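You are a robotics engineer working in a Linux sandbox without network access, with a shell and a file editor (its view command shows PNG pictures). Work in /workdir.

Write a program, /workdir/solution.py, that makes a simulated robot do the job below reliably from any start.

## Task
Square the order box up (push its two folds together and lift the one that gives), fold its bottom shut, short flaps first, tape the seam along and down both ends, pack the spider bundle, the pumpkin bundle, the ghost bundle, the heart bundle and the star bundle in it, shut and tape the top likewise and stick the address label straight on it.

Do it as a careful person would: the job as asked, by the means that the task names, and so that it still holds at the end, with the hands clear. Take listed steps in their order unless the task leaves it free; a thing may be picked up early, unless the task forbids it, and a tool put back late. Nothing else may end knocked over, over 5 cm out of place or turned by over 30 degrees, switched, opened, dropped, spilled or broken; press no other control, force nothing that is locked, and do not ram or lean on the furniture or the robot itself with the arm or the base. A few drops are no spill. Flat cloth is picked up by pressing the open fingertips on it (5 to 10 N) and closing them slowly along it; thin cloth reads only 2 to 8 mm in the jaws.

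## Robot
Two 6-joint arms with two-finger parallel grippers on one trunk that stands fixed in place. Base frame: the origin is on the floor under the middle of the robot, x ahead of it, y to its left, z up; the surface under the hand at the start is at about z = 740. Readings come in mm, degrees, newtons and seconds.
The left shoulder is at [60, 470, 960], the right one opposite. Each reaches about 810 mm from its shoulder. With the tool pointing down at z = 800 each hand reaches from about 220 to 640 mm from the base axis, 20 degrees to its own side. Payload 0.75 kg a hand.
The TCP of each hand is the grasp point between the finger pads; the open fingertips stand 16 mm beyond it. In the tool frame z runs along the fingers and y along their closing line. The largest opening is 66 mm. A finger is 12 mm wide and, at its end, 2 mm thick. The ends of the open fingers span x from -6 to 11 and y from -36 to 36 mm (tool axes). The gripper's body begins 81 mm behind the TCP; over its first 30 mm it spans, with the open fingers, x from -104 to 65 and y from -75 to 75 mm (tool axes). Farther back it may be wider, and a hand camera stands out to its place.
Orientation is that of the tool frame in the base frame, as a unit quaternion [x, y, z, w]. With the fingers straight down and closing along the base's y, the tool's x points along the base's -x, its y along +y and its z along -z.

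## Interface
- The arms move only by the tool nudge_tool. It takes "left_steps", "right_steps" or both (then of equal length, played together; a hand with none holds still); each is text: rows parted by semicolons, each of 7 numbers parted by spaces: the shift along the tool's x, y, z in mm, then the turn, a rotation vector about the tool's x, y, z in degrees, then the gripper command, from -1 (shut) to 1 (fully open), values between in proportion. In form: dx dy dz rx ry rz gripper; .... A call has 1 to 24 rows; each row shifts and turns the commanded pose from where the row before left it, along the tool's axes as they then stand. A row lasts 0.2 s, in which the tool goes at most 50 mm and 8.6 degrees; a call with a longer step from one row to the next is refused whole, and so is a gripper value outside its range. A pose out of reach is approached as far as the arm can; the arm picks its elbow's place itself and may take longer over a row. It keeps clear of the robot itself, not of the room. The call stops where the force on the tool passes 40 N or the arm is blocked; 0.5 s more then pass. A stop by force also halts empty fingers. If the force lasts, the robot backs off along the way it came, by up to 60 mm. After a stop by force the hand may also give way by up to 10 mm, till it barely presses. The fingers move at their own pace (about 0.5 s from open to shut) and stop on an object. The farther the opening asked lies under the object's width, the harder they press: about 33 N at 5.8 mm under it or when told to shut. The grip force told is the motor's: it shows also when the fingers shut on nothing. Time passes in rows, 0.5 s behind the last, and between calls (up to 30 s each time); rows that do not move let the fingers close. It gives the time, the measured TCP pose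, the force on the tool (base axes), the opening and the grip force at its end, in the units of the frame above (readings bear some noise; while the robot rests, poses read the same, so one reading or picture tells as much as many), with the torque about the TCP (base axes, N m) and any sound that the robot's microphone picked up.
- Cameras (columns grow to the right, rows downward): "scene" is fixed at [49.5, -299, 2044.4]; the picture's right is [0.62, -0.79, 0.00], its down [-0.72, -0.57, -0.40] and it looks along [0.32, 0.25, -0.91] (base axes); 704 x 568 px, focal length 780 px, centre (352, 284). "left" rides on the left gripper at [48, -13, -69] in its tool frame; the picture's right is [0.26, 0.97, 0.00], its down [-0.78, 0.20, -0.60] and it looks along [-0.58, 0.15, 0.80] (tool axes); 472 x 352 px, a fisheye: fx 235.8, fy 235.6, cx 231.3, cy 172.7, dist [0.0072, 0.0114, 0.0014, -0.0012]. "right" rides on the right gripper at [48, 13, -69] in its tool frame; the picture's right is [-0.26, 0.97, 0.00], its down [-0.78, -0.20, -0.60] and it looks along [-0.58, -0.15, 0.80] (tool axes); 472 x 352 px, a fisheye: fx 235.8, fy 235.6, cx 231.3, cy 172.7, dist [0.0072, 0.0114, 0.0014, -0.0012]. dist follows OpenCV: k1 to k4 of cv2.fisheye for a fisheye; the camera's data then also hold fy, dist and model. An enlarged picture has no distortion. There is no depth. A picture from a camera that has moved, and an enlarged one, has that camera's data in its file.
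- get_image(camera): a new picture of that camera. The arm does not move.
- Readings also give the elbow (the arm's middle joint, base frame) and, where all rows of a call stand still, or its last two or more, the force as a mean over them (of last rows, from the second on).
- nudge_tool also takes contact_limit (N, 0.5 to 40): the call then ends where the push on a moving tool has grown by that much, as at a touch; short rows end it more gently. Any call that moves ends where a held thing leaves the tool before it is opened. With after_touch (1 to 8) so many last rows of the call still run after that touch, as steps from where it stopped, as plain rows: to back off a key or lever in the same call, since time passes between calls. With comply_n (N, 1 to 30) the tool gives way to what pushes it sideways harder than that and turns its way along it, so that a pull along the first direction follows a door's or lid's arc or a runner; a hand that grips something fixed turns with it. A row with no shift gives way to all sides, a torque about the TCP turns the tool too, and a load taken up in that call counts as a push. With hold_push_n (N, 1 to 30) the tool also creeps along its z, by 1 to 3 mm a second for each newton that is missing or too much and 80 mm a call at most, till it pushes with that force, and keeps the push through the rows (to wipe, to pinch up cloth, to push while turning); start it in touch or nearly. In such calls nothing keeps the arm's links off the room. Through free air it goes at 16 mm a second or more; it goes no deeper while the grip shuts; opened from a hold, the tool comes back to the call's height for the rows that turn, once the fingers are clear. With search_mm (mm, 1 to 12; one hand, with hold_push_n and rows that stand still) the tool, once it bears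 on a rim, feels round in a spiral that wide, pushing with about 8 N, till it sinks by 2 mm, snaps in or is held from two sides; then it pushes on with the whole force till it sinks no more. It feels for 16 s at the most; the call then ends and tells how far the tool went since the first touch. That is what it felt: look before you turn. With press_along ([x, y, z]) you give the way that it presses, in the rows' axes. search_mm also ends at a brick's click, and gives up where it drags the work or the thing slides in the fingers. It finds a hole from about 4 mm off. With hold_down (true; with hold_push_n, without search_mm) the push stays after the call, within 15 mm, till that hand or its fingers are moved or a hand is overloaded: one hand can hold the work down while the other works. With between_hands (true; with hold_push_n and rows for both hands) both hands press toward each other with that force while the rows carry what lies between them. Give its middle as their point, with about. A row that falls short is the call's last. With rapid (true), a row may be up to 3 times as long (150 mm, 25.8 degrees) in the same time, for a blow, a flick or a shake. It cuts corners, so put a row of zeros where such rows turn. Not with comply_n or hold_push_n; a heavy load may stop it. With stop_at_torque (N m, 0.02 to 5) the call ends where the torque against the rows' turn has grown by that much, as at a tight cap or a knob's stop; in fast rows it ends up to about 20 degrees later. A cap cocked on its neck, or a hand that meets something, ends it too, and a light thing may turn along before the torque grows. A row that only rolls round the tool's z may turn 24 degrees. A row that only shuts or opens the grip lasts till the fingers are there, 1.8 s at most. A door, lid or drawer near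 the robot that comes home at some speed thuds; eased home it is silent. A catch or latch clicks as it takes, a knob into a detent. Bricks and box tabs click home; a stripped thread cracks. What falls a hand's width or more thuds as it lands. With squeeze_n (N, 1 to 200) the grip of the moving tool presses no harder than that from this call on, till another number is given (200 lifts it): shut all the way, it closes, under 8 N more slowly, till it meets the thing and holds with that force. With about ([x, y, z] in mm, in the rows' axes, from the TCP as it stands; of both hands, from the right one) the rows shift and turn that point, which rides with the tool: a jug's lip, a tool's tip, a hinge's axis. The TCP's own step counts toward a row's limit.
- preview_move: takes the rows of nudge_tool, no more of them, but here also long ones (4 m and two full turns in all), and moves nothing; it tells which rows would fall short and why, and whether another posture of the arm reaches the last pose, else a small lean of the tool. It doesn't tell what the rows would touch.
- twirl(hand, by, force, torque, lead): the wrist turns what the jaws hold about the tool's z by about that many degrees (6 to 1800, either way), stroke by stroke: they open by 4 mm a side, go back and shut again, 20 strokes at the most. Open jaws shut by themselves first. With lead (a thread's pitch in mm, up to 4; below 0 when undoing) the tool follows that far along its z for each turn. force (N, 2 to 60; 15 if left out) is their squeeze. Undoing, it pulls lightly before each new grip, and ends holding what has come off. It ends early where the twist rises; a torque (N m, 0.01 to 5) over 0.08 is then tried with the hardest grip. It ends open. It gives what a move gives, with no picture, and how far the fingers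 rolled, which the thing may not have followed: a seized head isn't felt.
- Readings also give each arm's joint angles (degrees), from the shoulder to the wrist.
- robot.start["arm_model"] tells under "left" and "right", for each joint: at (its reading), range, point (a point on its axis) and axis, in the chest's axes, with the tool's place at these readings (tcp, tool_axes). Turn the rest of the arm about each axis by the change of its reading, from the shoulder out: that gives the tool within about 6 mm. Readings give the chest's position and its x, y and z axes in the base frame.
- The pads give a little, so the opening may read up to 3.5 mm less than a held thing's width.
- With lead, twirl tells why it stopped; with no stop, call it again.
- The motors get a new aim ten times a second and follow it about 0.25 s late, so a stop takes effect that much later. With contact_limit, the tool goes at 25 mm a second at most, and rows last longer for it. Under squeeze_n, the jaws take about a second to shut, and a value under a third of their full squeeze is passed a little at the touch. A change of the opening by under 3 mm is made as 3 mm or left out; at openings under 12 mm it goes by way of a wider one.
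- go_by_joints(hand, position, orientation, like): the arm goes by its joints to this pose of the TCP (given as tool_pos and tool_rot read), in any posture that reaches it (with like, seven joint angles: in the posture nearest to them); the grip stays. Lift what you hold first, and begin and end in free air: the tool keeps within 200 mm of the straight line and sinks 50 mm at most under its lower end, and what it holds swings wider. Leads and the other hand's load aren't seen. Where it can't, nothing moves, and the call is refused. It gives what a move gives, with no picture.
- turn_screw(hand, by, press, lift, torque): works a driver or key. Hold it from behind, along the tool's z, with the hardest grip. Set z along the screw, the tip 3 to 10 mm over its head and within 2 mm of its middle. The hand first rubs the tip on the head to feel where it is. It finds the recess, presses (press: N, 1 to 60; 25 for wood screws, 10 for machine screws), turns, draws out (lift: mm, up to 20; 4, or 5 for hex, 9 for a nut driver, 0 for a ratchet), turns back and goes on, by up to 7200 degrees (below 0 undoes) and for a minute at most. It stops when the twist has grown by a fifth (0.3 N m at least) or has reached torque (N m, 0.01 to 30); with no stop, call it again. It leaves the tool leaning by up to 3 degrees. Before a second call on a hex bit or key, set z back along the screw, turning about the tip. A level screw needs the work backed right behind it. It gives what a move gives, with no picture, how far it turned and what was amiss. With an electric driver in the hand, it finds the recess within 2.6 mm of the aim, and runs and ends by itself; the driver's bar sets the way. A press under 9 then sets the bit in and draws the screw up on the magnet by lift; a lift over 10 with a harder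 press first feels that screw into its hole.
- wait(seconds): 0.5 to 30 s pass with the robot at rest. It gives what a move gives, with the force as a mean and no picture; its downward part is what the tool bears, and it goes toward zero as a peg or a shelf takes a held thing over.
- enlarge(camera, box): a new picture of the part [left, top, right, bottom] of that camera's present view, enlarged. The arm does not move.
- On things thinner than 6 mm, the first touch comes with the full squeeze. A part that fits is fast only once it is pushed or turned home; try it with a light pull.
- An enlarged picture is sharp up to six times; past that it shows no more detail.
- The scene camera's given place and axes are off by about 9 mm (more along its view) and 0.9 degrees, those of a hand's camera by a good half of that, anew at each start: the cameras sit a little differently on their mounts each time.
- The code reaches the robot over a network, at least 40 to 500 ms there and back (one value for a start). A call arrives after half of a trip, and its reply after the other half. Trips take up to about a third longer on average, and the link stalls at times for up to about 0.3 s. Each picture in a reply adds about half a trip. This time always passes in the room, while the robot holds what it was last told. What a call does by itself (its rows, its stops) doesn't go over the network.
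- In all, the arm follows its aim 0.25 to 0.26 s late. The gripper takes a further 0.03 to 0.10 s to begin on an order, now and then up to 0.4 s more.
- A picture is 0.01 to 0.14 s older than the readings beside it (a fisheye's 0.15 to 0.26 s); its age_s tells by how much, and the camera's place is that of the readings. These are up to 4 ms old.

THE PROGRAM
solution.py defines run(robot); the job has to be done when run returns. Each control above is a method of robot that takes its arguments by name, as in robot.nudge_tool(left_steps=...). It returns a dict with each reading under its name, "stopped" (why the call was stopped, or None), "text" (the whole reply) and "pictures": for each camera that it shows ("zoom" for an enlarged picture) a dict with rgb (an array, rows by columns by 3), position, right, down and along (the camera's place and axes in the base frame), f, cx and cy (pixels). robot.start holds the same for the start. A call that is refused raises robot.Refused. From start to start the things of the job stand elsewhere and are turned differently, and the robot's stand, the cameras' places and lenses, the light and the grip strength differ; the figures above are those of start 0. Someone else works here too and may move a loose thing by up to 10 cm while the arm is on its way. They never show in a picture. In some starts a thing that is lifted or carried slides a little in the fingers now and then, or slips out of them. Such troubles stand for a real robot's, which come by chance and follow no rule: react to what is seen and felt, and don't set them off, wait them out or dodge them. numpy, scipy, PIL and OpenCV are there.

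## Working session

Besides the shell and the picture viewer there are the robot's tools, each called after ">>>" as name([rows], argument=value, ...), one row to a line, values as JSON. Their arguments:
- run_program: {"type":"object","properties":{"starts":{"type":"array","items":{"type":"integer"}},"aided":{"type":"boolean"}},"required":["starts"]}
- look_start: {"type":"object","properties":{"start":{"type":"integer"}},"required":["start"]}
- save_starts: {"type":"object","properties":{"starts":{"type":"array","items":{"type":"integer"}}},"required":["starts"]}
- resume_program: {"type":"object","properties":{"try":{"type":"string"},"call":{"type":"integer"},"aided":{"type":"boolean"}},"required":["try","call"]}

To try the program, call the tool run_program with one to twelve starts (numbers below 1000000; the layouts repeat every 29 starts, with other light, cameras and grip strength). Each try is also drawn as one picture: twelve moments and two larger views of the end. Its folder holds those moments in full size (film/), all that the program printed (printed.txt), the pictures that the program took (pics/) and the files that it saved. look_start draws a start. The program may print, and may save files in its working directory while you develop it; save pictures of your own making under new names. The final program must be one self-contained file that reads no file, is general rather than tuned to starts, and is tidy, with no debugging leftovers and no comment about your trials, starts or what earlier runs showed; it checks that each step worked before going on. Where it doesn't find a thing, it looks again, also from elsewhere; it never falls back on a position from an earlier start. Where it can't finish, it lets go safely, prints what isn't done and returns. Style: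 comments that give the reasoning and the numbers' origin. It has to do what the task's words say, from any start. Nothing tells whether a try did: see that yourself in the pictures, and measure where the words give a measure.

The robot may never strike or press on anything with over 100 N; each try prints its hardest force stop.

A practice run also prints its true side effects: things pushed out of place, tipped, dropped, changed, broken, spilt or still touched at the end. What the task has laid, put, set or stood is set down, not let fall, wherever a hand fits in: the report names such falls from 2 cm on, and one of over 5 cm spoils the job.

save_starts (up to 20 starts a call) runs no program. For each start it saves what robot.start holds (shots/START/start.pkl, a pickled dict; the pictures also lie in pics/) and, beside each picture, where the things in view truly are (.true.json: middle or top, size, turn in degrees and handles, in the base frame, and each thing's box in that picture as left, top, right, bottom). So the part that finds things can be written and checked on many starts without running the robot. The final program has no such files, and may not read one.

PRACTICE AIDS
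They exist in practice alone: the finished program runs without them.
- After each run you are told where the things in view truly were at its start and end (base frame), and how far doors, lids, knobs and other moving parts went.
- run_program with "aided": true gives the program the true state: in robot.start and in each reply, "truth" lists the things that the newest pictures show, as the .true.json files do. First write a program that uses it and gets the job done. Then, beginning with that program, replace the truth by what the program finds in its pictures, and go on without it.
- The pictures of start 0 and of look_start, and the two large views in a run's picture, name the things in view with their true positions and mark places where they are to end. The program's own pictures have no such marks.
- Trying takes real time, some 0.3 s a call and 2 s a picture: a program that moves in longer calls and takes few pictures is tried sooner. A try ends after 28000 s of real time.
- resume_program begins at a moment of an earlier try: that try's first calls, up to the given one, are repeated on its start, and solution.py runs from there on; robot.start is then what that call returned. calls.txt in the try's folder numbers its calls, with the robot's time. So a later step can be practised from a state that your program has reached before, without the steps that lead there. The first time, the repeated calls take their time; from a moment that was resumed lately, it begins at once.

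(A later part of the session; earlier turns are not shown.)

```bash
cd /workdir; cat src/8_job.py | head -520
```

```text
# ---------------------------------------------------------------- the job

def carried(pose, old, new):
    """Where a pose gets to when what it belongs to slides from one place to another."""
    R = spin(2, new[2] - old[2])
    return pose.but(p=R @ (pose.p - level(old)) + level(new), R=R @ pose.R)


def with_flaps(*angles):
    return [{'flaps': np.array(four, float)} for four in angles]


SEAM = [(u, 1.5 * CARD) for u in range(-100, 101, 20)]
END_WALL = HALF_LONG + CARD


class Job(Planning):
    def __init__(self, robot):
        super().__init__(robot)
        self.stand = self.packing = self.spot = None        # where the flaps are folded, the box packed, bundles handed over
        self.grasp = HANGING                                # the gun's pose in the tool's axes
        self.drift = self.sunk = ZERO                       # corrections to the roller's aim

    def steps(self):
        return [('find the things', self.survey),
                ('square the box up', self.square_up),
                ('stand it bottom up', lambda: self.again(self.stand_up, [{'lying': True}, {'lying': False}])),
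                ('fold the bottom shut', self.fold_flaps),
                ('tape the bottom', self.tape_seam),
                ('turn the box over', self.turn_over),
                *[(f'pack the {bundle.name} bundle', functools.partial(self.pack, bundle)) for bundle in BUNDLES],
                ('fold the top shut', self.fold_flaps),
                ('tape the top', self.tape_seam),
                ('stick the label on', self.stick_label)]

    # ------------------------------------------------------------ when something goes wrong

    def back_off(self):
        """Stop pushing, let go of the box, and draw the hands back and up. What they carry stays in them."""
        for hand in ('right', 'left'):
            arm = self.arm[hand]
            empty = arm.load is None
            pose = arm.pose.but(gap=min(arm.width + 20, OPEN) if empty and arm.width > 1.5 else 0)
            back = pose.moved(5 * Z - 20 * empty * pose.R[:, 2])
            above = back.moved(max(self.top.c[2] + 110 - (back.p + back.R @ arm.contact)[2], 0) * Z)
            for goal in (pose, back, above):
                with contextlib.suppress(Trouble):
                    self.go(mm=12, rest=3, touching=True, **{hand: goal})

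    def again(self, step, shapes=({},), times=3):
        """Try a step until it works. After a failure the box is sought anew, in the shapes that it may now have."""
        for _ in range(times - 1):
            try:
                return step()
            except Trouble as trouble:
                say(f'{trouble}; trying again', [f.name for f in traceback.extract_tb(trouble.__traceback__)][1:4])
                self.back_off()
                self.find_box(shapes)
        return step()

    def lay_down(self, hand, path, above=75, gap=OPEN):
        """Lower what the hand carries along a path, and let go of it."""
        arm, path = self.arm[hand], [pose.but(gap=0) for pose in path]
        self.to(**{hand: path[0].moved(above * Z)})
        self.settle(hand, mm=3)
        self.go(mm=12, touching=True, **{hand: path[0].moved(15 * Z)})
        self.go(mm=5, touching=True, **{hand: path})
        self.grip(**{hand: gap})
        arm.carry(None)
        self.go(mm=15, **{hand: arm.aim.moved(max(above, 90) * Z)})

    def give_up(self):
        """Put back what the hands carry, and take them out of the way."""
        self.back_off()
        for hand, arm in self.arm.items():
            with contextlib.suppress(Trouble):
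                if arm.load is not None:
                    self.lay_down(hand, arm.way_back, 130)
                self.park(hand)

    # ------------------------------------------------------------ squaring

    def square_up(self):
        self.stand = self.choose_stand(TABLE + 163.5)
        # The seam between the layers is 5.5 mm over the table; other heights make up for the error of the feel.
        seams = itertools.cycle((6.5, 5, 8, 4))

        def attempt():
            if self.box.shear < 14:
                self.box.shear = FLAT
            if self.box.shear < 50:
                self.make_room()
            if self.box.shear < 76:
                table = self.set_stop()
                if self.box.shear < 14:
                    self.open_folds(table, next(seams))
                self.bend_walls()

        self.again(attempt, [{'shear': shear} for shear in (FLAT, 25, 45, 65, 85)], times=8)

    def make_room(self):
        """Slide the flat box under the fingertips. It may slip under them, so it can take several goes."""
        for _ in range(4):
            way = self.way_to_room(self.stand)
            if way is None:
                return
            spots, shear = {hand: self.dragging(hand, way) for hand in HANDS}, self.box.shear

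            def tips(place, shear, up, push=0):
                return {hand: on_flat_box(place, hand, *spot, shear).moved(up * Z).but(push=-push * Z) for hand, spot in spots.items()}

            self.to(**tips(way[0], shear, 85))
            self.see(*CAMERAS, moved=(6, 2), shear=shear / 8)
            if norm(self.place - way[0]) < 15:
                # Walls that have sprung up are pressed down along their arc, and let up the same way.
                arc = np.linspace(shear, 0, 4)
                self.go(mm=15, touching=True, **both([tips(way[0], angle, 15) for angle in arc]))
                self.go(mm=8, touching=True, **both([tips(place, 0, 0, 6) for place in way]))
                self.go(mm=15, **both([*(tips(way[-1], angle, 5) for angle in arc[::-1]), tips(way[-1], shear, 85)]))
                self.place = way[-1]
                self.see(*CAMERAS, moved=(40, 20), shear=shear / 4)

    def set_stop(self):
        """Set the left tip on the table at the left fold, where it cannot ride up over it. The right tip will have to
        find the seam between two layers of card, so the table's height is felt first. Gives it for each hand."""
        self.approach(lambda: at_folds(self.flat, 15, (100, 100)), shear=self.box.shear / 8)
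        flat = self.flat
        self.go(**both([at_folds(flat, 15, (up, up)) for up in (80, 16)]))
        self.feel_down(**at_folds(flat, 15, (7, 7)))
        table = np.array([arm.pose.p[2] for arm in self.arm.values()]) - TABLE
        # A tip that is pressed on the table sticks there, so it is lifted for the way.
        self.go(mm=5, touching=True, **at_folds(flat, 15, table + (3, 11)))
        stop = at_folds(flat, 0, table)['left']
        self.go(mm=3, touching=True, left=[stop.moved(2 * Z), stop.but(push=4 * flat.u - 5 * Z)])
        return table

    def open_folds(self, table, seam):
        """Push the folds together and lift the right one, by a tip that high over the table."""
        left, right, flat = self.arm['left'], self.arm['right'], self.flat

        def tips(out, push, lift=0):
            """The table's friction bears some of the push for the left tip."""
            poses = at_folds(flat, out, table + (0, seam + lift), push)
            return {**poses, 'left': poses['left'].but(push=0.75 * push * flat.u - 5 * Z)}

        self.go(mm=4, right=tips(7, 0)['right'])
        self.settle('right')
        self.go(mm=3, touching=True, right=tips(-3, 0)['right'])
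        # The creases buckle under some 25 N. The readings are led to 32 N, since the robot stops at 40.
        push, spans = 10, []
        for lift in (0, 0, 0, 25):
            self.go(mm=3, touching=True, **tips(0, push, lift))
            spans.append(norm(right.pose.p - left.pose.p))
            push += min(0.6 * (32 - max(norm(right.force), norm(left.force))), 32 - push, 2 if lift else 10)
        peek()
        self.go(mm=5, touching=True, left=tips(0, push)['left'], right=tips(-6, push, 60)['right'])
        peek()
        # A box that opens is 8 mm shorter from fold to fold by now; one that tilts as a plate is not.
        shorter = spans[2] - norm(right.pose.p - left.pose.p)
        log('span', np.array(spans), shorter)
        self.box.shear = 28
        if shorter < 3 or not self.look('scene', moved=(25, 8), shear=8) or self.box.shear < 15:
            self.box.shear = FLAT
            self.go(mm=6, touching=True, **both([tips(0, 6, 4), tips(15, 0, 4)]))
            raise Trouble('the fold did not give')
        # The walls spring back by 50 degrees, so from 76 they stay far enough open for the fingers to get round the fold.
        flat, stop = self.flat.moved(table[1] * Z), left.pose.but(push=5 * flat.u - 3 * Z)
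        arc = [at_rising_fold(flat, shear) for shear in (*np.linspace(min(self.box.shear + 3, 70), 76, 7), *range(68, 19, -8))]
        self.go(mm=8, touching=True, left=[stop] * len(arc), right=[pose.but(push=4 * unit(stop.p - pose.p)) for pose in arc])
        self.go(mm=10, touching=True, right=arc[-1].moved(25 * flat.u))
        self.box.shear = 25
        self.go(right=right.aim.moved(70 * Z))

    def bend_walls(self):
        """Swing the walls up against the left tip, and on past square to where they meet, at 135 degrees.
        From there they spring back to about 84."""
        right = self.arm['right']
        self.to(right=astride_fold(self.flat, self.box.shear).moved(35 * self.flat.u + 65 * Z))
        self.see('right', 'scene', moved=(15, 4), shear=6)
        if self.box.shear < 14:
            raise Trouble('the box has fallen shut')
        flat, start, stop = self.flat, astride_fold(self.flat, self.box.shear), self.arm['left'].pose
        self.go(mm=15, right=start.moved(30 * flat.u + 4 * Z))
        self.go(mm=5, touching=True, right=start.moved(2 * Z))
        arc = [astride_fold(flat, shear) for shear in np.linspace(self.box.shear, 75, 8)]
        self.go(mm=7, touching=True, right=[pose.but(push=3.5 * unit(stop.p - pose.p)) for pose in arc])
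        peek()
        # The stop has to make way for the left wall. From then on a push downward keeps the box from sliding.
        pinning = -15 * Z - 4 * flat.u
        self.go(mm=7, deg=4, touching=True, right=[astride_fold(flat, 76, 13, -3 * flat.u - 3 * Z), astride_fold(flat, 79, 7, pinning)])
        peek()
        if abs(right.pose.p[2] - right.aim.p[2]) > 9:
            raise Trouble('the fingers have missed the fold')
        home = unit(level(SHOULDER['left'] - stop.p))
        self.go(mm=12, touching=True, left=[stop.moved(up * Z - out * flat.u + back * home) for out, up, back in ((12, 10, 0), (45, 65, 5), (55, 130, 70))],
                right=[astride_fold(flat, shear, 5, pinning) for shear in (82, 88, 96)])
        self.box.shear = 96
        if self.look('left', 'scene', moved=(30, 6), shear=8) and self.box.shear < 85:
            raise Trouble('the box slides instead of bending')
        flat = self.flat
        self.park('left')
        self.go(mm=7, touching=True, right=[astride_fold(flat, shear, 4, -down * Z - on * flat.u)
                                            for shear, down, on in ((105, 13, 2), (115, 10, 1), (125, 8, 0), (135, 8, 0))])
        peek()
        self.go(mm=8, touching=True, right=[astride_fold(flat, shear, 4).moved((128 - shear) / 5 * Z) for shear in range(128, 87, -8)])
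        self.go(right=[right.aim.moved(out * flat.u + up * Z) for out, up in ((8, 20), (50, 90))])
        self.box.shear = 84
        self.see('scene', 'right', moved=(40, 10), shear=8)
        if self.box.shear < 70:
            raise Trouble('the box does not stay square')

    def stand_up(self):
        """Take the tube by its upper near flap and stand it on its far flaps, at the place where it is to be shut."""
        if not self.box.lying:
            return
        slant, _ = self.flap_slant(self.place, self.stand)

        def lying():
            return self.flat._replace(c=self.box.middle(self.place))

        def held(depth):
            return on_upper_flap(lying(), 0, depth, DIP, slant).moved(HALF_WIDE * cos(self.box.shear) * self.flat.u)

        self.approach(lambda: {'right': held(-35).moved(30 * Z).but(gap=54)})
        self.go(right=held(-15))
        self.go(mm=10, right=held(30))
        self.grip(right=0)
        if not 1 < self.arm['right'].width < 7:
            raise Trouble('the fingers have missed the flap')
        middle = np.r_[lying().c[:2], self.place[2]]
        path = [standing_up(middle, self.stand, slant, t).moved(HALF_WIDE * cos(self.box.shear) * heading(yaw))
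                for t, yaw in np.linspace((0, middle[2]), (1, self.stand[2]), 10)]
        self.go(mm=12, deg=4, touching=True, right=path)
        self.go(mm=5, touching=True, right=path[-1].moved(-40 * Z))
        peek()
        self.box.lying, self.place = False, self.stand
        self.grip(right=54)
        self.go(mm=12, right=path[-1].moved(20 * Z - 8 * self.flat.e))
        self.see('scene', 'right', moved=(40, 15), shear=8, flaps=5)

    # ------------------------------------------------------------ folding

    def fold_flaps(self):
        """Fold whichever flaps of the upper end still stand, the short ones first."""
        def attempt():
            if self.box.flaps[[1, 3]].max() < 10:
                if self.box.far_flaps:
                    self.carry_open_box(self.choose_stand(self.top.c[2]))
                else:
                    self.lock_square()
            if self.box.flaps[[1, 3]].min() < 55:
                self.fold_short_flaps()
            if self.box.flaps[[0, 2]].min() < 30:
                self.fold_long_flaps()

        self.again(attempt, with_flaps((0, 0, 0, 0), (0, 17, 0, -17), (0, 30, 0, 30), (0, 80, 0, 80), (18, 85, 18, 85), (45, 88, 45, 88)), 5)

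    def lock_square(self):
        """A short flap that leans in by 16 degrees keeps the tube square, but only a square tube lets it in.
        So both are gripped, which squares it, and the right one is bent in while the left hand makes way."""
        self.approach(lambda: {hand: pose.but(gap=50) for hand, pose in astride_short_flaps(self.top, 12, 115).items()}, shear=3)
        top = self.top
        self.go(**astride_short_flaps(top, 8, 88))
        self.go(mm=12, **astride_short_flaps(top, 4, 50))
        self.pinch_short_flaps()
        peek()
        if norm(self.place - self.stand) > 25:
            top = Site.of(self.stand, top.c[2])
            self.go(mm=8, deg=3, touching=True, **astride_short_flaps(top, 4, 54))
            self.place = self.stand
        self.go(deg=4, touching=True, **both([astride_short_flaps(top, angle, 50) for angle in (10, 20, 30, 42)]))
        peek()
        self.grip(left=OPEN, right=OPEN)
        self.go(**astride_short_flaps(top, 25, 115))
        self.box.shear, self.box.flaps = 89, np.array([0, 17, 0, -17.0])
        self.see(*CAMERAS, moved=(20, 8), shear=3, flaps=(3, 8, 3, 8))

    def pinch_short_flaps(self):
        self.grip(left=0, right=0)
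        if not all(1 < arm.width < 7 for arm in self.arm.values()):
            raise Trouble('the fingers have missed a short flap')

    def fold_short_flaps(self):
        """Card springs back by some 50 degrees, so the flaps are pushed on into the box, to 130, and left there a
        while to creep. Both go at once: one alone would slide the box."""
        def tips(angles, off=0):
            return {hand: on_short_flap(self.top, hand, angle, off) for hand, angle in zip(HANDS, np.broadcast_to(angles, 2))}

        begin = np.minimum(self.box.flaps[[3, 1]], 17)
        self.approach(lambda: {hand: pose.moved(45 * Z) for hand, pose in tips(begin, 18).items()})
        self.go(**tips(begin, 12))
        self.go(mm=6, touching=True, **both([tips(angles) for angles in (*np.linspace(begin, (40, 40), 5), *range(50, 101, 10))]))
        peek()
        # The flaps may meet the bundles before the end, which does no harm.
        with contextlib.suppress(Stopped):
            self.go(mm=6, touching=True, **both([tips(angle) for angle in (110, 120, 130)]))
        peek()
        self.call('wait', seconds=20)
        self.go(mm=8, touching=True, **both([tips(angle, 1) for angle in range(120, 59, -10)]))
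        self.go(**{hand: pose.moved(40 * Z) for hand, pose in tips(50, 25).items()})
        self.box.flaps = np.array([0, 80, 0, 80.0])
        self.see(*CAMERAS, moved=(20, 8), flaps=(3, 6, 3, 6))

    def fold_long_flaps(self):
        """The long flaps jam on short ones that stand up at all. So the right hand holds these down until the far
        flap lies over them, and then fetches the near one. One hand always presses the box on the table."""
        self.approach(lambda: {'left': over_long_flap(self.top, 'left', 0, 50), 'right': between_short_flaps(self.top, 85, 33)})
        top = self.top

        def start(hand, most):
            self.go(**{hand: over_long_flap(top, hand, 0, 10)})
            self.go(mm=5, touching=True, **{hand: [over_long_flap(top, hand, angle, force=10) for angle in (3, 10, 20, 30, most)]})
            peek()
            if self.lag(hand) > 16:
                raise Trouble('a long flap jams')

        self.go(right=between_short_flaps(top, 60, 33))
        self.settle('right')
        self.go(mm=10, touching=True, right=between_short_flaps(top, 1, 33))
        self.grip(right=60)
        self.go(mm=5, touching=True, right=between_short_flaps(top, -15, 60))
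        peek()
        start('left', 42)
        self.grip(right=33)
        self.go(mm=15, right=between_short_flaps(top, 100, 33).moved(-13 * top.e))
        self.box.flaps = np.array([0, 88, 42, 88], float)
        self.to(right=over_long_flap(top, 'right', 0, 35))
        start('right', 45)
        # Bent that far, a flap stays at about 18 degrees, and a fingertip on its face can take it on from there.
        for hand, flap in (('right', 0), ('left', 2)):
            self.go(mm=9, touching=True, **{hand: [over_long_flap(top, hand, 30), over_long_flap(top, hand, 18, 28)]})
            self.box.flaps[flap] = 18
            self.to(**{hand: on_long_flap(top, hand, 15, 30).moved(25 * Z)})
            self.go(mm=12, **{hand: on_long_flap(top, hand, 15, 10)})
            self.go(mm=6, touching=True, **{hand: [on_long_flap(top, hand, angle, force=np.interp(angle, (15, 45, 81, 92), (0, 7, 7, 11)))
                                                   for angle in range(15, 93, 11)]})
            self.box.flaps[flap] = 90
            peek()
        if self.lag(*HANDS) > 16:
            raise Trouble('the long flaps do not shut')
        self.call('wait', seconds=15)
        self.go(mm=8, touching=True, **both([{hand: on_long_flap(top, hand, angle, off) for hand in HANDS}
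                                             for angle, off in ((88, 0), (75, 0), (60, 0), (45, 3), (45, 45))]))
        self.box.flaps = np.array([45, 88, 45, 88.0])
        self.see(*CAMERAS, moved=(20, 8), flaps=(10, 2, 10, 2))
        if self.box.flaps[[0, 2]].min() < 25:
            raise Trouble('a long flap has sprung back')

    # ------------------------------------------------------------ taping

    def tape_seam(self):
        """Where the tape has not taken, another strip goes over it."""
        shapes = with_flaps((45, 88, 45, 88), (90, 90, 90, 90))
        for _ in range(3):
            self.again(lambda: self.slide_box(self.choose_taping()), shapes)
            self.again(self.take_gun, shapes)
            try:
                self.hold_flaps()
                self.tape_right_end()
                self.tape_along()
                self.tape_left_end()
            except Trouble as trouble:
                say(f'{trouble}; taping again', [f.name for f in traceback.extract_tb(trouble.__traceback__)][1:4])
                self.back_off()
            self.again(self.put_gun_back, shapes)
            if self.again(self.tape_shows, shapes):
                return
            say('no tape; trying again')
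            self.find_box(shapes)
        raise Trouble('the tape does not take all along')

    def take_gun(self):
        """The hand's own camera has the last word on where the handle is."""
        arm = self.arm['right']
        if arm.load is not None and arm.width > 15:
            return
        # A gun that has slipped out goes back to where it was first taken.
        arm.carry(None, arm.way_back)
        for _ in range(4):
            self.to(right=over_gun(self.gun, self.gun_twist(self.gun)))
            view = self.view('right')
            seen = refine([view], HANDLE.plus(HUB), red_like, self.gun)
            log('gun', seen, true_thing('red tape gun'))
            if seen is not None:
                break
            self.seek_gun([view])
        else:
            raise Trouble('the tape gun does not look as it should')
        shot(view, at_place(HANDLE.plus(HUB), seen))
        self.gun, twist = seen, self.gun_twist(seen)
        self.to(right=at_handle(seen, 110, twist))
        self.go(right=at_handle(seen, 55, twist))
        self.settle('right')
        self.go(mm=12, right=at_handle(seen, 0, twist))
        self.settle('right', mm=2)
        self.grip(right=0)
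        # The handle is 22 mm thick.
        if not 17 < arm.width < 26:
            raise Trouble('the fingers have missed the handle')
        arm.carry(gun_balls(HANGING), arm.way_back or [laying_gun(seen, hang, twist) for hang in np.linspace(HANG, 0, 7)])
        self.go(mm=8, rest=3, touching=True, right=at_handle(seen, 110, twist))
        self.go(mm=20, right=at_handle(seen, 250, twist))
        self.hold_gun(HANGING)

    def hold_gun(self, grasp):
        arm, self.grasp = self.arm['right'], grasp
        arm.carry(gun_balls(grasp), arm.way_back, grasp.p + grasp.R @ ROLLER)

    def put_gun_back(self):
        self.take_gun()
        self.lay_down('right', self.arm['right'].way_back, 130, 54)
        peek()
        log('gun', self.gun, true_thing('red tape gun'))

    def see_gun(self, mm, deg):
        """Measure how the gun sits in the fingers. The left camera looks along the seam, the scene camera across it."""
        arm, grasp = self.arm['right'], self.grasp
        tool, load, arm.load = arm.pose, arm.load, None
        views = [self.view('left', masked=()), self.view('scene', tool.p + tool.R @ arm.contact)]
        arm.load = load

        def changed(x):
            R = turn(x[3:]) @ grasp.R
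            return Pose(grasp.p + x[:3] + (grasp.R - R) @ ROLLER / 4, R)

        def solids_at(x):
            return TAPE.placed(*changed(x)[:2]).placed(tool.p, tool.R)

        fit = fit_outline(views, solids_at, lambda x: [view.eye for view in views], tape_like, np.zeros(6),
                          np.diag([mm, mm / 2, mm, deg, deg, deg]) ** 2)
        shot_all(views, solids_at(fit.x))
        log('gunfit', fit.good, fit.points, '%.2f' % fit.share, fit.x)
        if fit.share > 0.3:
            self.hold_gun(changed(fit.x))
        log('roller', self.roller(), true_roller(self))

    def twist_gun(self, deg, swing=0):
        """The handle has 6 to 10 degrees of play to either side in the fingers, which a push on the roller takes up.
        Laid far back, the gun also swings away from the hand by a few degrees."""
        R = self.grasp.R @ spin(2, deg + math.degrees(math.asin(self.grasp.R[1, 0]))) @ spin(1, -swing)
        self.hold_gun(Pose(self.grasp.p + (self.grasp.R - R) @ (32 * X), R))

    def roller(self):
        """Where the roller's axis is by the readings: (u, e, z) from the middle of the shut flaps' surface."""
        arm, top = self.arm['right'], self.top
        return (arm.pose.p + arm.pose.R @ arm.contact - top.at(0, 0, 1.5 * CARD)) @ np.column_stack([top.u, top.e, Z])

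    def roll(self, u, z, lean=8, push=(0, 0)):
        """Bring the roller's axis there. The tape's pull and the joints' friction put it off by up to 15 mm, which
        the readings show, so the aim is corrected. Where the roller presses, the aim follows it instead: the push is
        right only if it is reckoned from where the card is met."""
        pressed = np.array([push[0], 0, push[1]]) != 0
        self.sunk = self.sunk * pressed
        for _ in range(3):
            top = self.top._replace(c=self.top.at(*(self.drift + self.sunk)))
            self.go(mm=6, deg=3, touching=True, right=with_roller(top, self.grasp, u, z, lean, push))
            miss = self.roller() - [u, 0, z] - self.sunk
            self.drift = np.clip(self.drift - 0.7 * miss * ~pressed, -20, 20)
            self.sunk = np.clip(self.sunk + 0.7 * miss * pressed, -12, 12)
            if norm(miss * [1, 1.7, 1]) < 5:
                break
        log('roll', (u, z, lean, push), self.roller(), self.drift, self.sunk, true_roller(self))

    def hold_flaps(self):
        """The left hand shuts both long flaps, and keeps the box from sliding under the gun."""
        self.approach(lambda: {'left': across_seam(self.top, 110)}, flaps=(5, 1, 5, 1))
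        top = self.top
        self.go(mm=8, touching=True, left=[across_seam(top, 60), across_seam(top, 0, 5), across_seam(top, 0, 17)])
        self.box.flaps = np.full(4, 90.0)
        self.see('left', 'scene', moved=(10, 4), flaps=1)

    def tape_right_end(self):
        """Up the right end wall, over the edge in the air (pressed, the roller jams there), and the first 60 mm of the seam."""
        wall, self.drift, self.sunk = END_WALL + ROLLER_RADIUS, ZERO, ZERO
        self.to(right=with_roller(self.top, self.grasp, 110, 70))
        for z, mm, deg in ((35, 9, 4), (28, 4, 2)):
            self.go(right=with_roller(self.top, self.grasp, 100, z))
            self.see_gun(mm, deg)
        self.go(right=[with_roller(self.top, self.grasp, *point) for point in ((150, 30), (145, -45, -6))])
        self.roll(wall + 10, -50, -6)
        self.twist_gun(6)
        for z in (-52, -28, -4):
            self.roll(wall, z, 0, (-4, 0))
        self.twist_gun(10)
        self.roll(wall + 2, 28)
        self.roll(90, 28)
        self.see_gun(4, 3)
        for u in (88, 52):
            self.roll(u, ROLLER_RADIUS, push=(0, -4.5))

    def tape_along(self):
        """That much tape holds the flaps shut, so the left hand can make way."""
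        top = self.top
        self.go(mm=10, touching=True, left=[across_seam(top, 0), across_seam(top, 45)])
        self.go(left=beside_seam(top, 40))
        self.go(mm=8, touching=True, left=[beside_seam(top, 0), beside_seam(top, 0, 17)])
        self.look('scene', moved=(6, 2), flaps=1)
        for u, lean in ((10, 8), (-30, 15), (-70, 25), (-102, 35)):
            self.roll(u, ROLLER_RADIUS, lean, (0, -4.5))

    def tape_left_end(self):
        """Down the left end wall with the gun laid back, which keeps its blade off. Raised again, it cuts the tape."""
        wall, top = END_WALL + ROLLER_RADIUS, self.top
        self.roll(-108, 26, 50)
        self.twist_gun(0)
        self.roll(-wall - 10, 18, 62)
        self.roll(-wall - 8, 2, 66)
        self.twist_gun(-6, 4)
        self.roll(-wall, -10, 61, (4.5, 0))
        self.see_gun(3, 3)
        for z in (-12, -32, -52):
            self.roll(-wall, z, 61, (4.5, 0))
        for lean in (48, 38, 28):
            self.roll(-wall, -52, lean, (3, 0))
        self.roll(-wall - 30, -50, 30)
        self.roll(-wall - 100, -10, 20)
        self.roll(-wall - 70, 70)
        self.go(mm=10, left=[beside_seam(top, 0), beside_seam(top, 60)])

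    def tape_shows(self):
```

```bash
cd /workdir; sed -n 520,820p src/8_job.py
```

```text
    def tape_shows(self):
        """Whether tape runs along the seam and 35 mm or more down both ends. One spot may be lost in a glint."""
        self.to(**{hand: facing_end(self.top, hand) for hand in HANDS})
        views = self.box_views(*CAMERAS)
        if not fit_box(self.rig, self.box, views, moved=(10, 4), flaps=3).good:
            raise Trouble('the box does not look as it should')
        ends = [self.tape_at([view], [(-SIDE[hand] * END_WALL, z) for z in (-10, -18, -26, -34)]) for hand, view in zip(HANDS, views)]
        log([self.tape_at([view], [(-SIDE[hand] * END_WALL, z) for z in (-42, -50, -58, -66)]) for hand, view in zip(HANDS, views)] and '')
        return all((part < 0.15).sum() <= 1 for part in (self.tape_at(views, SEAM), *ends))

    # ------------------------------------------------------------ moving the box

    def take_corners(self, z, slope, force):
        self.approach(lambda: at_corners(Site.of(self.place, z + 60), slope, out=50), flaps=2)
        site = Site.of(self.place, z)
        self.go(**at_corners(site, slope, out=20))
        self.settle(*HANDS, mm=3)
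        self.go(mm=4, touching=True, rest=2, **both([at_corners(site, slope), at_corners(site, slope, force=force)]))

    def leave_corners(self, site, slope, rolled, up):
        self.go(mm=5, touching=True, **at_corners(site, slope, rolled, out=5))
        self.go(mm=12, **both([at_corners(site.moved(rise * Z), slope, rolled, out=35) for rise in (5, up)]))

    def slide_box(self, new):
        """Shift the box between both hands, when its flaps are folded and give no hold."""
        if apart(new, self.place) < 10:
            return
        z = self.top.c[2] - 35
        self.take_corners(z, 50, 6)
        self.go(mm=6, deg=2, touching=True, **both([at_corners(Site.of(place, z), force=6) for place in np.linspace(self.place, new, 4)]))
        self.place = new
        self.leave_corners(Site.of(new, z), 50, 0, 90)
        self.see(*CAMERAS, moved=(15, 6), flaps=4)
        if norm(self.place - new) > 25:
            raise Trouble('the box has not come along')

    def turn_over(self):
        """Hold the box between both hands and roll it over in the air, where its flaps swing clear of all.
        Its outline is the same either way up; the tape tells which it is."""
        self.packing, self.spot = self.choose_packing()
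        taped, upright = {'flaps': np.full(4, 90.0), 'far_flaps': 0}, {'flaps': np.zeros(4), 'far_flaps': 90}

        def bottom_up():
            vars(self.box).update(taped)
            lead = self.tape_at(self.box_views(*CAMERAS), SEAM)
            if (lead > 0.4).sum() < (lead < 0.4).sum():
                vars(self.box).update(upright)
            return not self.box.far_flaps

        def attempt():
            if self.box.far_flaps and not bottom_up():
                return
            new = self.choose_landing(self.packing)
            site, slope, _ = turning_over(self.place, new)[0]
            self.take_corners(site.c[2], slope, 10)
            path = turning_over(self.place, new)
            self.go(mm=12, deg=4, touching=True, **both([at_corners(*step, force=13) for step in path]))
            peek()
            vars(self.box).update(upright)
            self.place = new
            self.leave_corners(*path[-1], 130)
            self.see(*CAMERAS, moved=(20, 8), flaps=4)
            if bottom_up():
                raise Trouble('the box has not turned over')

        self.again(attempt, [upright])

    def carry_open_box(self, new):
        """Lift it a little by its short flaps and set it down at the new place."""
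        if apart(new, self.place) < 8:
            return
        self.approach(lambda: {hand: pose.but(gap=56) for hand, pose in by_short_flaps(self.top, 75, False).items()})
        old, poses = self.place, by_short_flaps(self.top)
        self.go(mm=12, **by_short_flaps(self.top, 42, False))
        self.go(mm=10, touching=True, **by_short_flaps(self.top, 0, False))
        self.go(mm=4, touching=True, **{hand: pose.but(gap=0) for hand, pose in poses.items()})
        self.pinch_short_flaps()
        path = [(place, 14) for place in np.linspace(old, new, 6)] + [(new, -1)]
        self.go(mm=10, deg=4, touching=True,
                **{hand: [carried(pose, old, place).moved(up * Z) for place, up in path] for hand, pose in poses.items()})
        peek()
        self.place = new
        self.grip(left=56, right=56)
        self.go(mm=12, touching=True, **both([by_short_flaps(self.top, up, False) for up in (5, 75)]))
        self.see(*CAMERAS, moved=(15, 6), flaps=6)

    # ------------------------------------------------------------ packing

    def pack(self, bundle):
        def attempt():
            for hand, arm in self.arm.items():
                # After a failure, a bundle that is still held goes back to where it was taken, for a fresh grip.
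                if arm.load is not None and arm.width > 15:
                    self.lay_down(hand, arm.way_back)
                arm.carry(None)
            for _ in range(3):
                if apart(self.place, self.packing) > 8:
                    self.packing, self.spot = self.choose_packing(stay=True)
                    self.carry_open_box(self.packing)
            if bundle not in self.bundles:
                self.locate_bundles()
            if bundle in self.unpacked:
                place, z = self.bundles.pop(bundle)
                if norm(place[:2] - self.spot[:2]) > 25 or abs(wrap(place[2] + bundle.closing - self.spot[2], 180)) > 20:
                    place = self.hand_over(bundle, place, z)
                self.stow(bundle, place)
                self.unpacked.remove(bundle)

        self.again(attempt, times=5)

    def locate_bundles(self):
        """Find those that are not packed yet. One that has slipped may lie anywhere on its way, or in the box already."""
        self.park(*HANDS)
        box, board, middle = self.box.panels(self.place), at_place(BOARD, self.board), (self.board + self.spot) / 2
        views = [self.view('scene', level(place) + (TABLE + 30) * Z) for place in (self.board, self.spot)]

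        def find(views):
            found, least = find_bundles(views, self.unpacked, middle, BOARD_TOP + BUNDLE_HEIGHT, box)
            for bundle, place in found.items():
                # Whether it lies on the board or on the table tells the height of its top.
                z = (BOARD_TOP if board.distance(level(place) + (TABLE + 5) * Z) < 10 else TABLE) + BUNDLE_HEIGHT
                found[bundle] = refine_bundle(views, bundle, place, z), z
                log('locate', bundle.name, found[bundle], true_thing(bundle.name + ' bundle'))
            return found, least * all(place is not None for place, _ in found.values())

        try:
            self.bundles = self.seek('next bundle', find, 0.43, 'left', level(middle) + TABLE * Z, views)
        except Trouble:
            if not self.in_box(self.unpacked[0]):
                raise
            del self.unpacked[0]

    def in_box(self, bundle):
        """Whether the right camera sees that bundle on the floor of the box."""
        floor = level(self.place) + (TABLE + 2 * CARD + BUNDLE_HEIGHT) * Z
        view = self.look_from('right', floor, 290, steep=78)
        found, score = find_bundles([view], [bundle], floor, floor[2])
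        log('in box', found, score)
        return score > 0.4 and norm(found[bundle][:2] - floor[:2]) < HALF_LONG

    def take_bundle(self, hand, bundle, place, grip):
        """grip gives the hand's pose for a place of the bundle. The hand's own camera has the last word."""
        arm, pose = self.arm[hand], grip(place)
        self.to(**{hand: pose.moved(-75 * pose.R[:, 2])})
        self.settle(hand, mm=3)
        view = self.view(hand)
        place = refine_bundle([view], bundle, place, pose.p[2] + GRIP_DEPTH)
        log('seen', bundle.name, place, true_thing(bundle.name + ' bundle'))
        if place is None:
            raise Trouble(f'the {bundle.name} bundle is not where it was')
        shot_bundle(view, bundle, place, pose.p[2] + GRIP_DEPTH)
        pose = grip(place)
        self.go(mm=15, **{hand: pose.moved(-30 * pose.R[:, 2])})
        self.settle(hand)
        self.go(mm=8, touching=True, **{hand: pose})
        if self.lag(hand) > 7:
            raise Trouble(f'a finger has landed on the {bundle.name} bundle')
        self.grip(**{hand: 0})
        if arm.width < 30:
            raise Trouble(f'the fingers have missed the {bundle.name} bundle')
        arm.carry(np.array([[0, 0, 3, 42.0]]), [pose])
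        self.go(mm=15, **{hand: arm.aim.moved(70 * Z)})
        log('held', arm.width, true_thing(bundle.name + ' bundle'))
        if arm.width < 30:
            raise Trouble(f'the {bundle.name} bundle has slipped out')

    def hand_over(self, bundle, place, z):
        """The left hand brings a bundle to the spot, leaning as far as its reach asks for. Gives its place there."""
        things = Solids.of([PLATE]).plus(self.box.panels(self.place))

        def taking(place, flip, lean, tilt):
            return at_bundle(Site.of(place + [0, 0, bundle.closing + flip], z), lean, tilt)

        def leaving(flip, lean):
            return at_bundle(Site.of(self.spot + [0, 0, flip], TABLE + BUNDLE_HEIGHT - 1), lean)

        def worth(flip, lean, tilt, spot_flip):
            """A tilt takes up some of the opening, which has only 11 mm to spare."""
            pose = taking(place, flip, lean, tilt)
            ease = self.ease([('left', pose), ('left', pose.moved(70 * Z)), ('left', leaving(spot_flip, lean))], things)
            return min(ease, 9) - abs(tilt) / 5 - abs(lean - PACKING_LEAN) / 20

        ways = itertools.product((0, 180), (0, 12, 23, 35), range(-20, 21, 5), (0, 180))
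        flip, lean, tilt, spot_flip = max(ways, key=lambda way: worth(*way))
        log('how', flip, lean, tilt, spot_flip, worth(flip, lean, tilt, spot_flip))
        self.take_bundle('left', bundle, place, lambda place: taking(place, flip, lean, tilt))
        self.lay_down('left', [leaving(spot_flip, lean)])
        self.to(left=Pose(np.array([340, 280, 950.0]), frame(-Z, x=Y)))
        return self.spot + [0, 0, spot_flip - flip - bundle.closing]

    def stow(self, bundle, place):
        """The right hand takes it from the spot and sets it on the floor of the box."""
        arm, flip = self.arm['right'], 180 * (cos(place[2] + bundle.closing - self.spot[2]) < 0)

        def grip(place):
            """A long bundle is taken off its middle, to keep it from the wall."""
            site = Site.of(place + [0, 0, bundle.closing + flip], TABLE + BUNDLE_HEIGHT)
            return at_bundle(site, PACKING_LEAN).moved(-max(0, bundle.length / 2 - 33) * site.e)

        self.take_bundle('right', bundle, place, grip)
        self.approach(lambda: {'right': in_slot(self.place, bundle.slot).moved(190 * Z)})
        slot = in_slot(self.place, bundle.slot)
        for up in (160, 70):
            self.go(mm=15, right=slot.moved(up * Z))
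            self.settle('right')
        self.go(mm=12, touching=True, right=slot.moved(15 * Z))
        self.go(mm=5, touching=True, right=slot)
        if arm.width < 30 or self.lag('right') > 14:
            raise Trouble(f'the {bundle.name} bundle does not go in')
        self.grip(right=OPEN)
        arm.carry(None)
        self.go(mm=15, right=slot.moved(190 * Z).but(gap=OPEN))
        peek()
        log('stowed', true_in_box(self, bundle.name + ' bundle'))

    # ------------------------------------------------------------ the label

    def stick_label(self):
        self.again(lambda: self.slide_box(self.choose_labelling()))
        self.again(self.lay_label)
        self.again(self.rub_label)

    def take_label(self):
        """Pinch the end that overhangs the feeder, and peel the label off upward."""
        for _ in range(4):
            view = self.look_from('right', level(self.label) + LABEL_HEIGHT * Z, 210, steep=60)
            seen = refine_label(view, self.label, LABEL_HEIGHT)
            log('label', seen, true_thing('address label'))
            if seen is not None:
                break
            self.seek_label([view])
        else:
            raise Trouble('the label does not look as it should')
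        self.label, label = seen, Site.of(seen, LABEL_HEIGHT)
        self.to(right=pinching(label, -70, 60, gap=30))
        self.go(mm=15, right=pinching(label, -65, 0, gap=30))
        self.settle('right')
        self.go(mm=8, right=pinching(label, -36, 4, gap=30))
        self.grip(right=0)
        self.go(mm=6, touching=True, right=[pinching(label, u, up) for u, up in ((-32, 25), (-25, 55), (-25, 110))])
        peek()
        log('label', true_thing('address label'))
        self.arm['right'].carry(np.array([[0, 0, 40, 45.0]]), [pinching(label, -36, 8)])
        self.to(right=pinching(label_site(self.top), -10, 110))
        if refine_label(self.view('scene', label.c), seen, LABEL_HEIGHT) is not None:
            self.arm['right'].carry(None)
            raise Trouble('the label has stayed on its feeder')

    def lay_label(self):
        """Its free end meets the box first. The left hand holds that down while the right one lets go."""
        if self.arm['right'].load is None:
            self.take_label()
        self.approach(lambda: {'right': pinching(label_site(self.top), -10, 110), 'left': on_label(label_site(self.top), 110, 0, 60)})
        label = label_site(self.top)
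        self.go(mm=10, right=pinching(label, -14, 68))
        peek('left')
        log('label', true_thing('address label'))
        self.go(mm=6, touching=True, right=[pinching(label, u, up) for u, up in ((-24, 42), (-32, 22), (-36, 8))])
        self.go(left=on_label(label, 15, 0, 15))
        self.go(mm=5, touching=True, left=[on_label(label, 15, 0), on_label(label, 15, 0, 0, 6)])
        self.go(rest=3, touching=True, right=pinching(label, -36, 9, gap=12))
        self.arm['right'].carry(None)
        with contextlib.suppress(Trouble):
            self.go(mm=6, touching=True, right=[pinching(label, u, up, gap=12) for u, up in ((-60, 9), (-75, 25))])
            self.go(mm=8, touching=True, left=on_label(label, 15, 0, 20))

    def rub_label(self):
        """Rub it on from the middle outward, and see that it lies straight."""
        label = label_site(self.top)
        self.park('right')
        self.to(left=on_label(label, 0, 0, 20))
        for e, u in itertools.product((0, -20, 20), (-44, 44)):
            self.go(mm=10, touching=True,
                    left=[on_label(label, 0, e, 6), on_label(label, 0, e, 0, 5), on_label(label, u, e, 0, 5), on_label(label, u, e, 8)])
        self.go(left=on_label(label, 60, 0, 70))
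        self.park('left')
        views = self.box_views('scene')
        fit_box(self.rig, self.box, views, moved=(10, 4))
        label = label_site(self.top)
        seen = refine_label(views[0], np.r_[label.c[:2], yaw_of(label.u)], label.c[2])
        say('label', seen, self.place, true_thing('address label'), true_box())
        if seen is None or abs(wrap(seen[2] - self.place[2], 180)) > 6:
            raise Trouble('the label does not lie straight on the box')


def run(robot):
    job = Job(robot)
    steps = job.steps()
    for k, (_, step) in enumerate(steps):
        try:
            step()
        except Trouble as trouble:
            print(f'Stopped, because {trouble}. Not done: {", ".join(name for name, _ in steps[k:])}.')
            job.give_up()
            return
    print('The box is packed, taped and labelled.')
```

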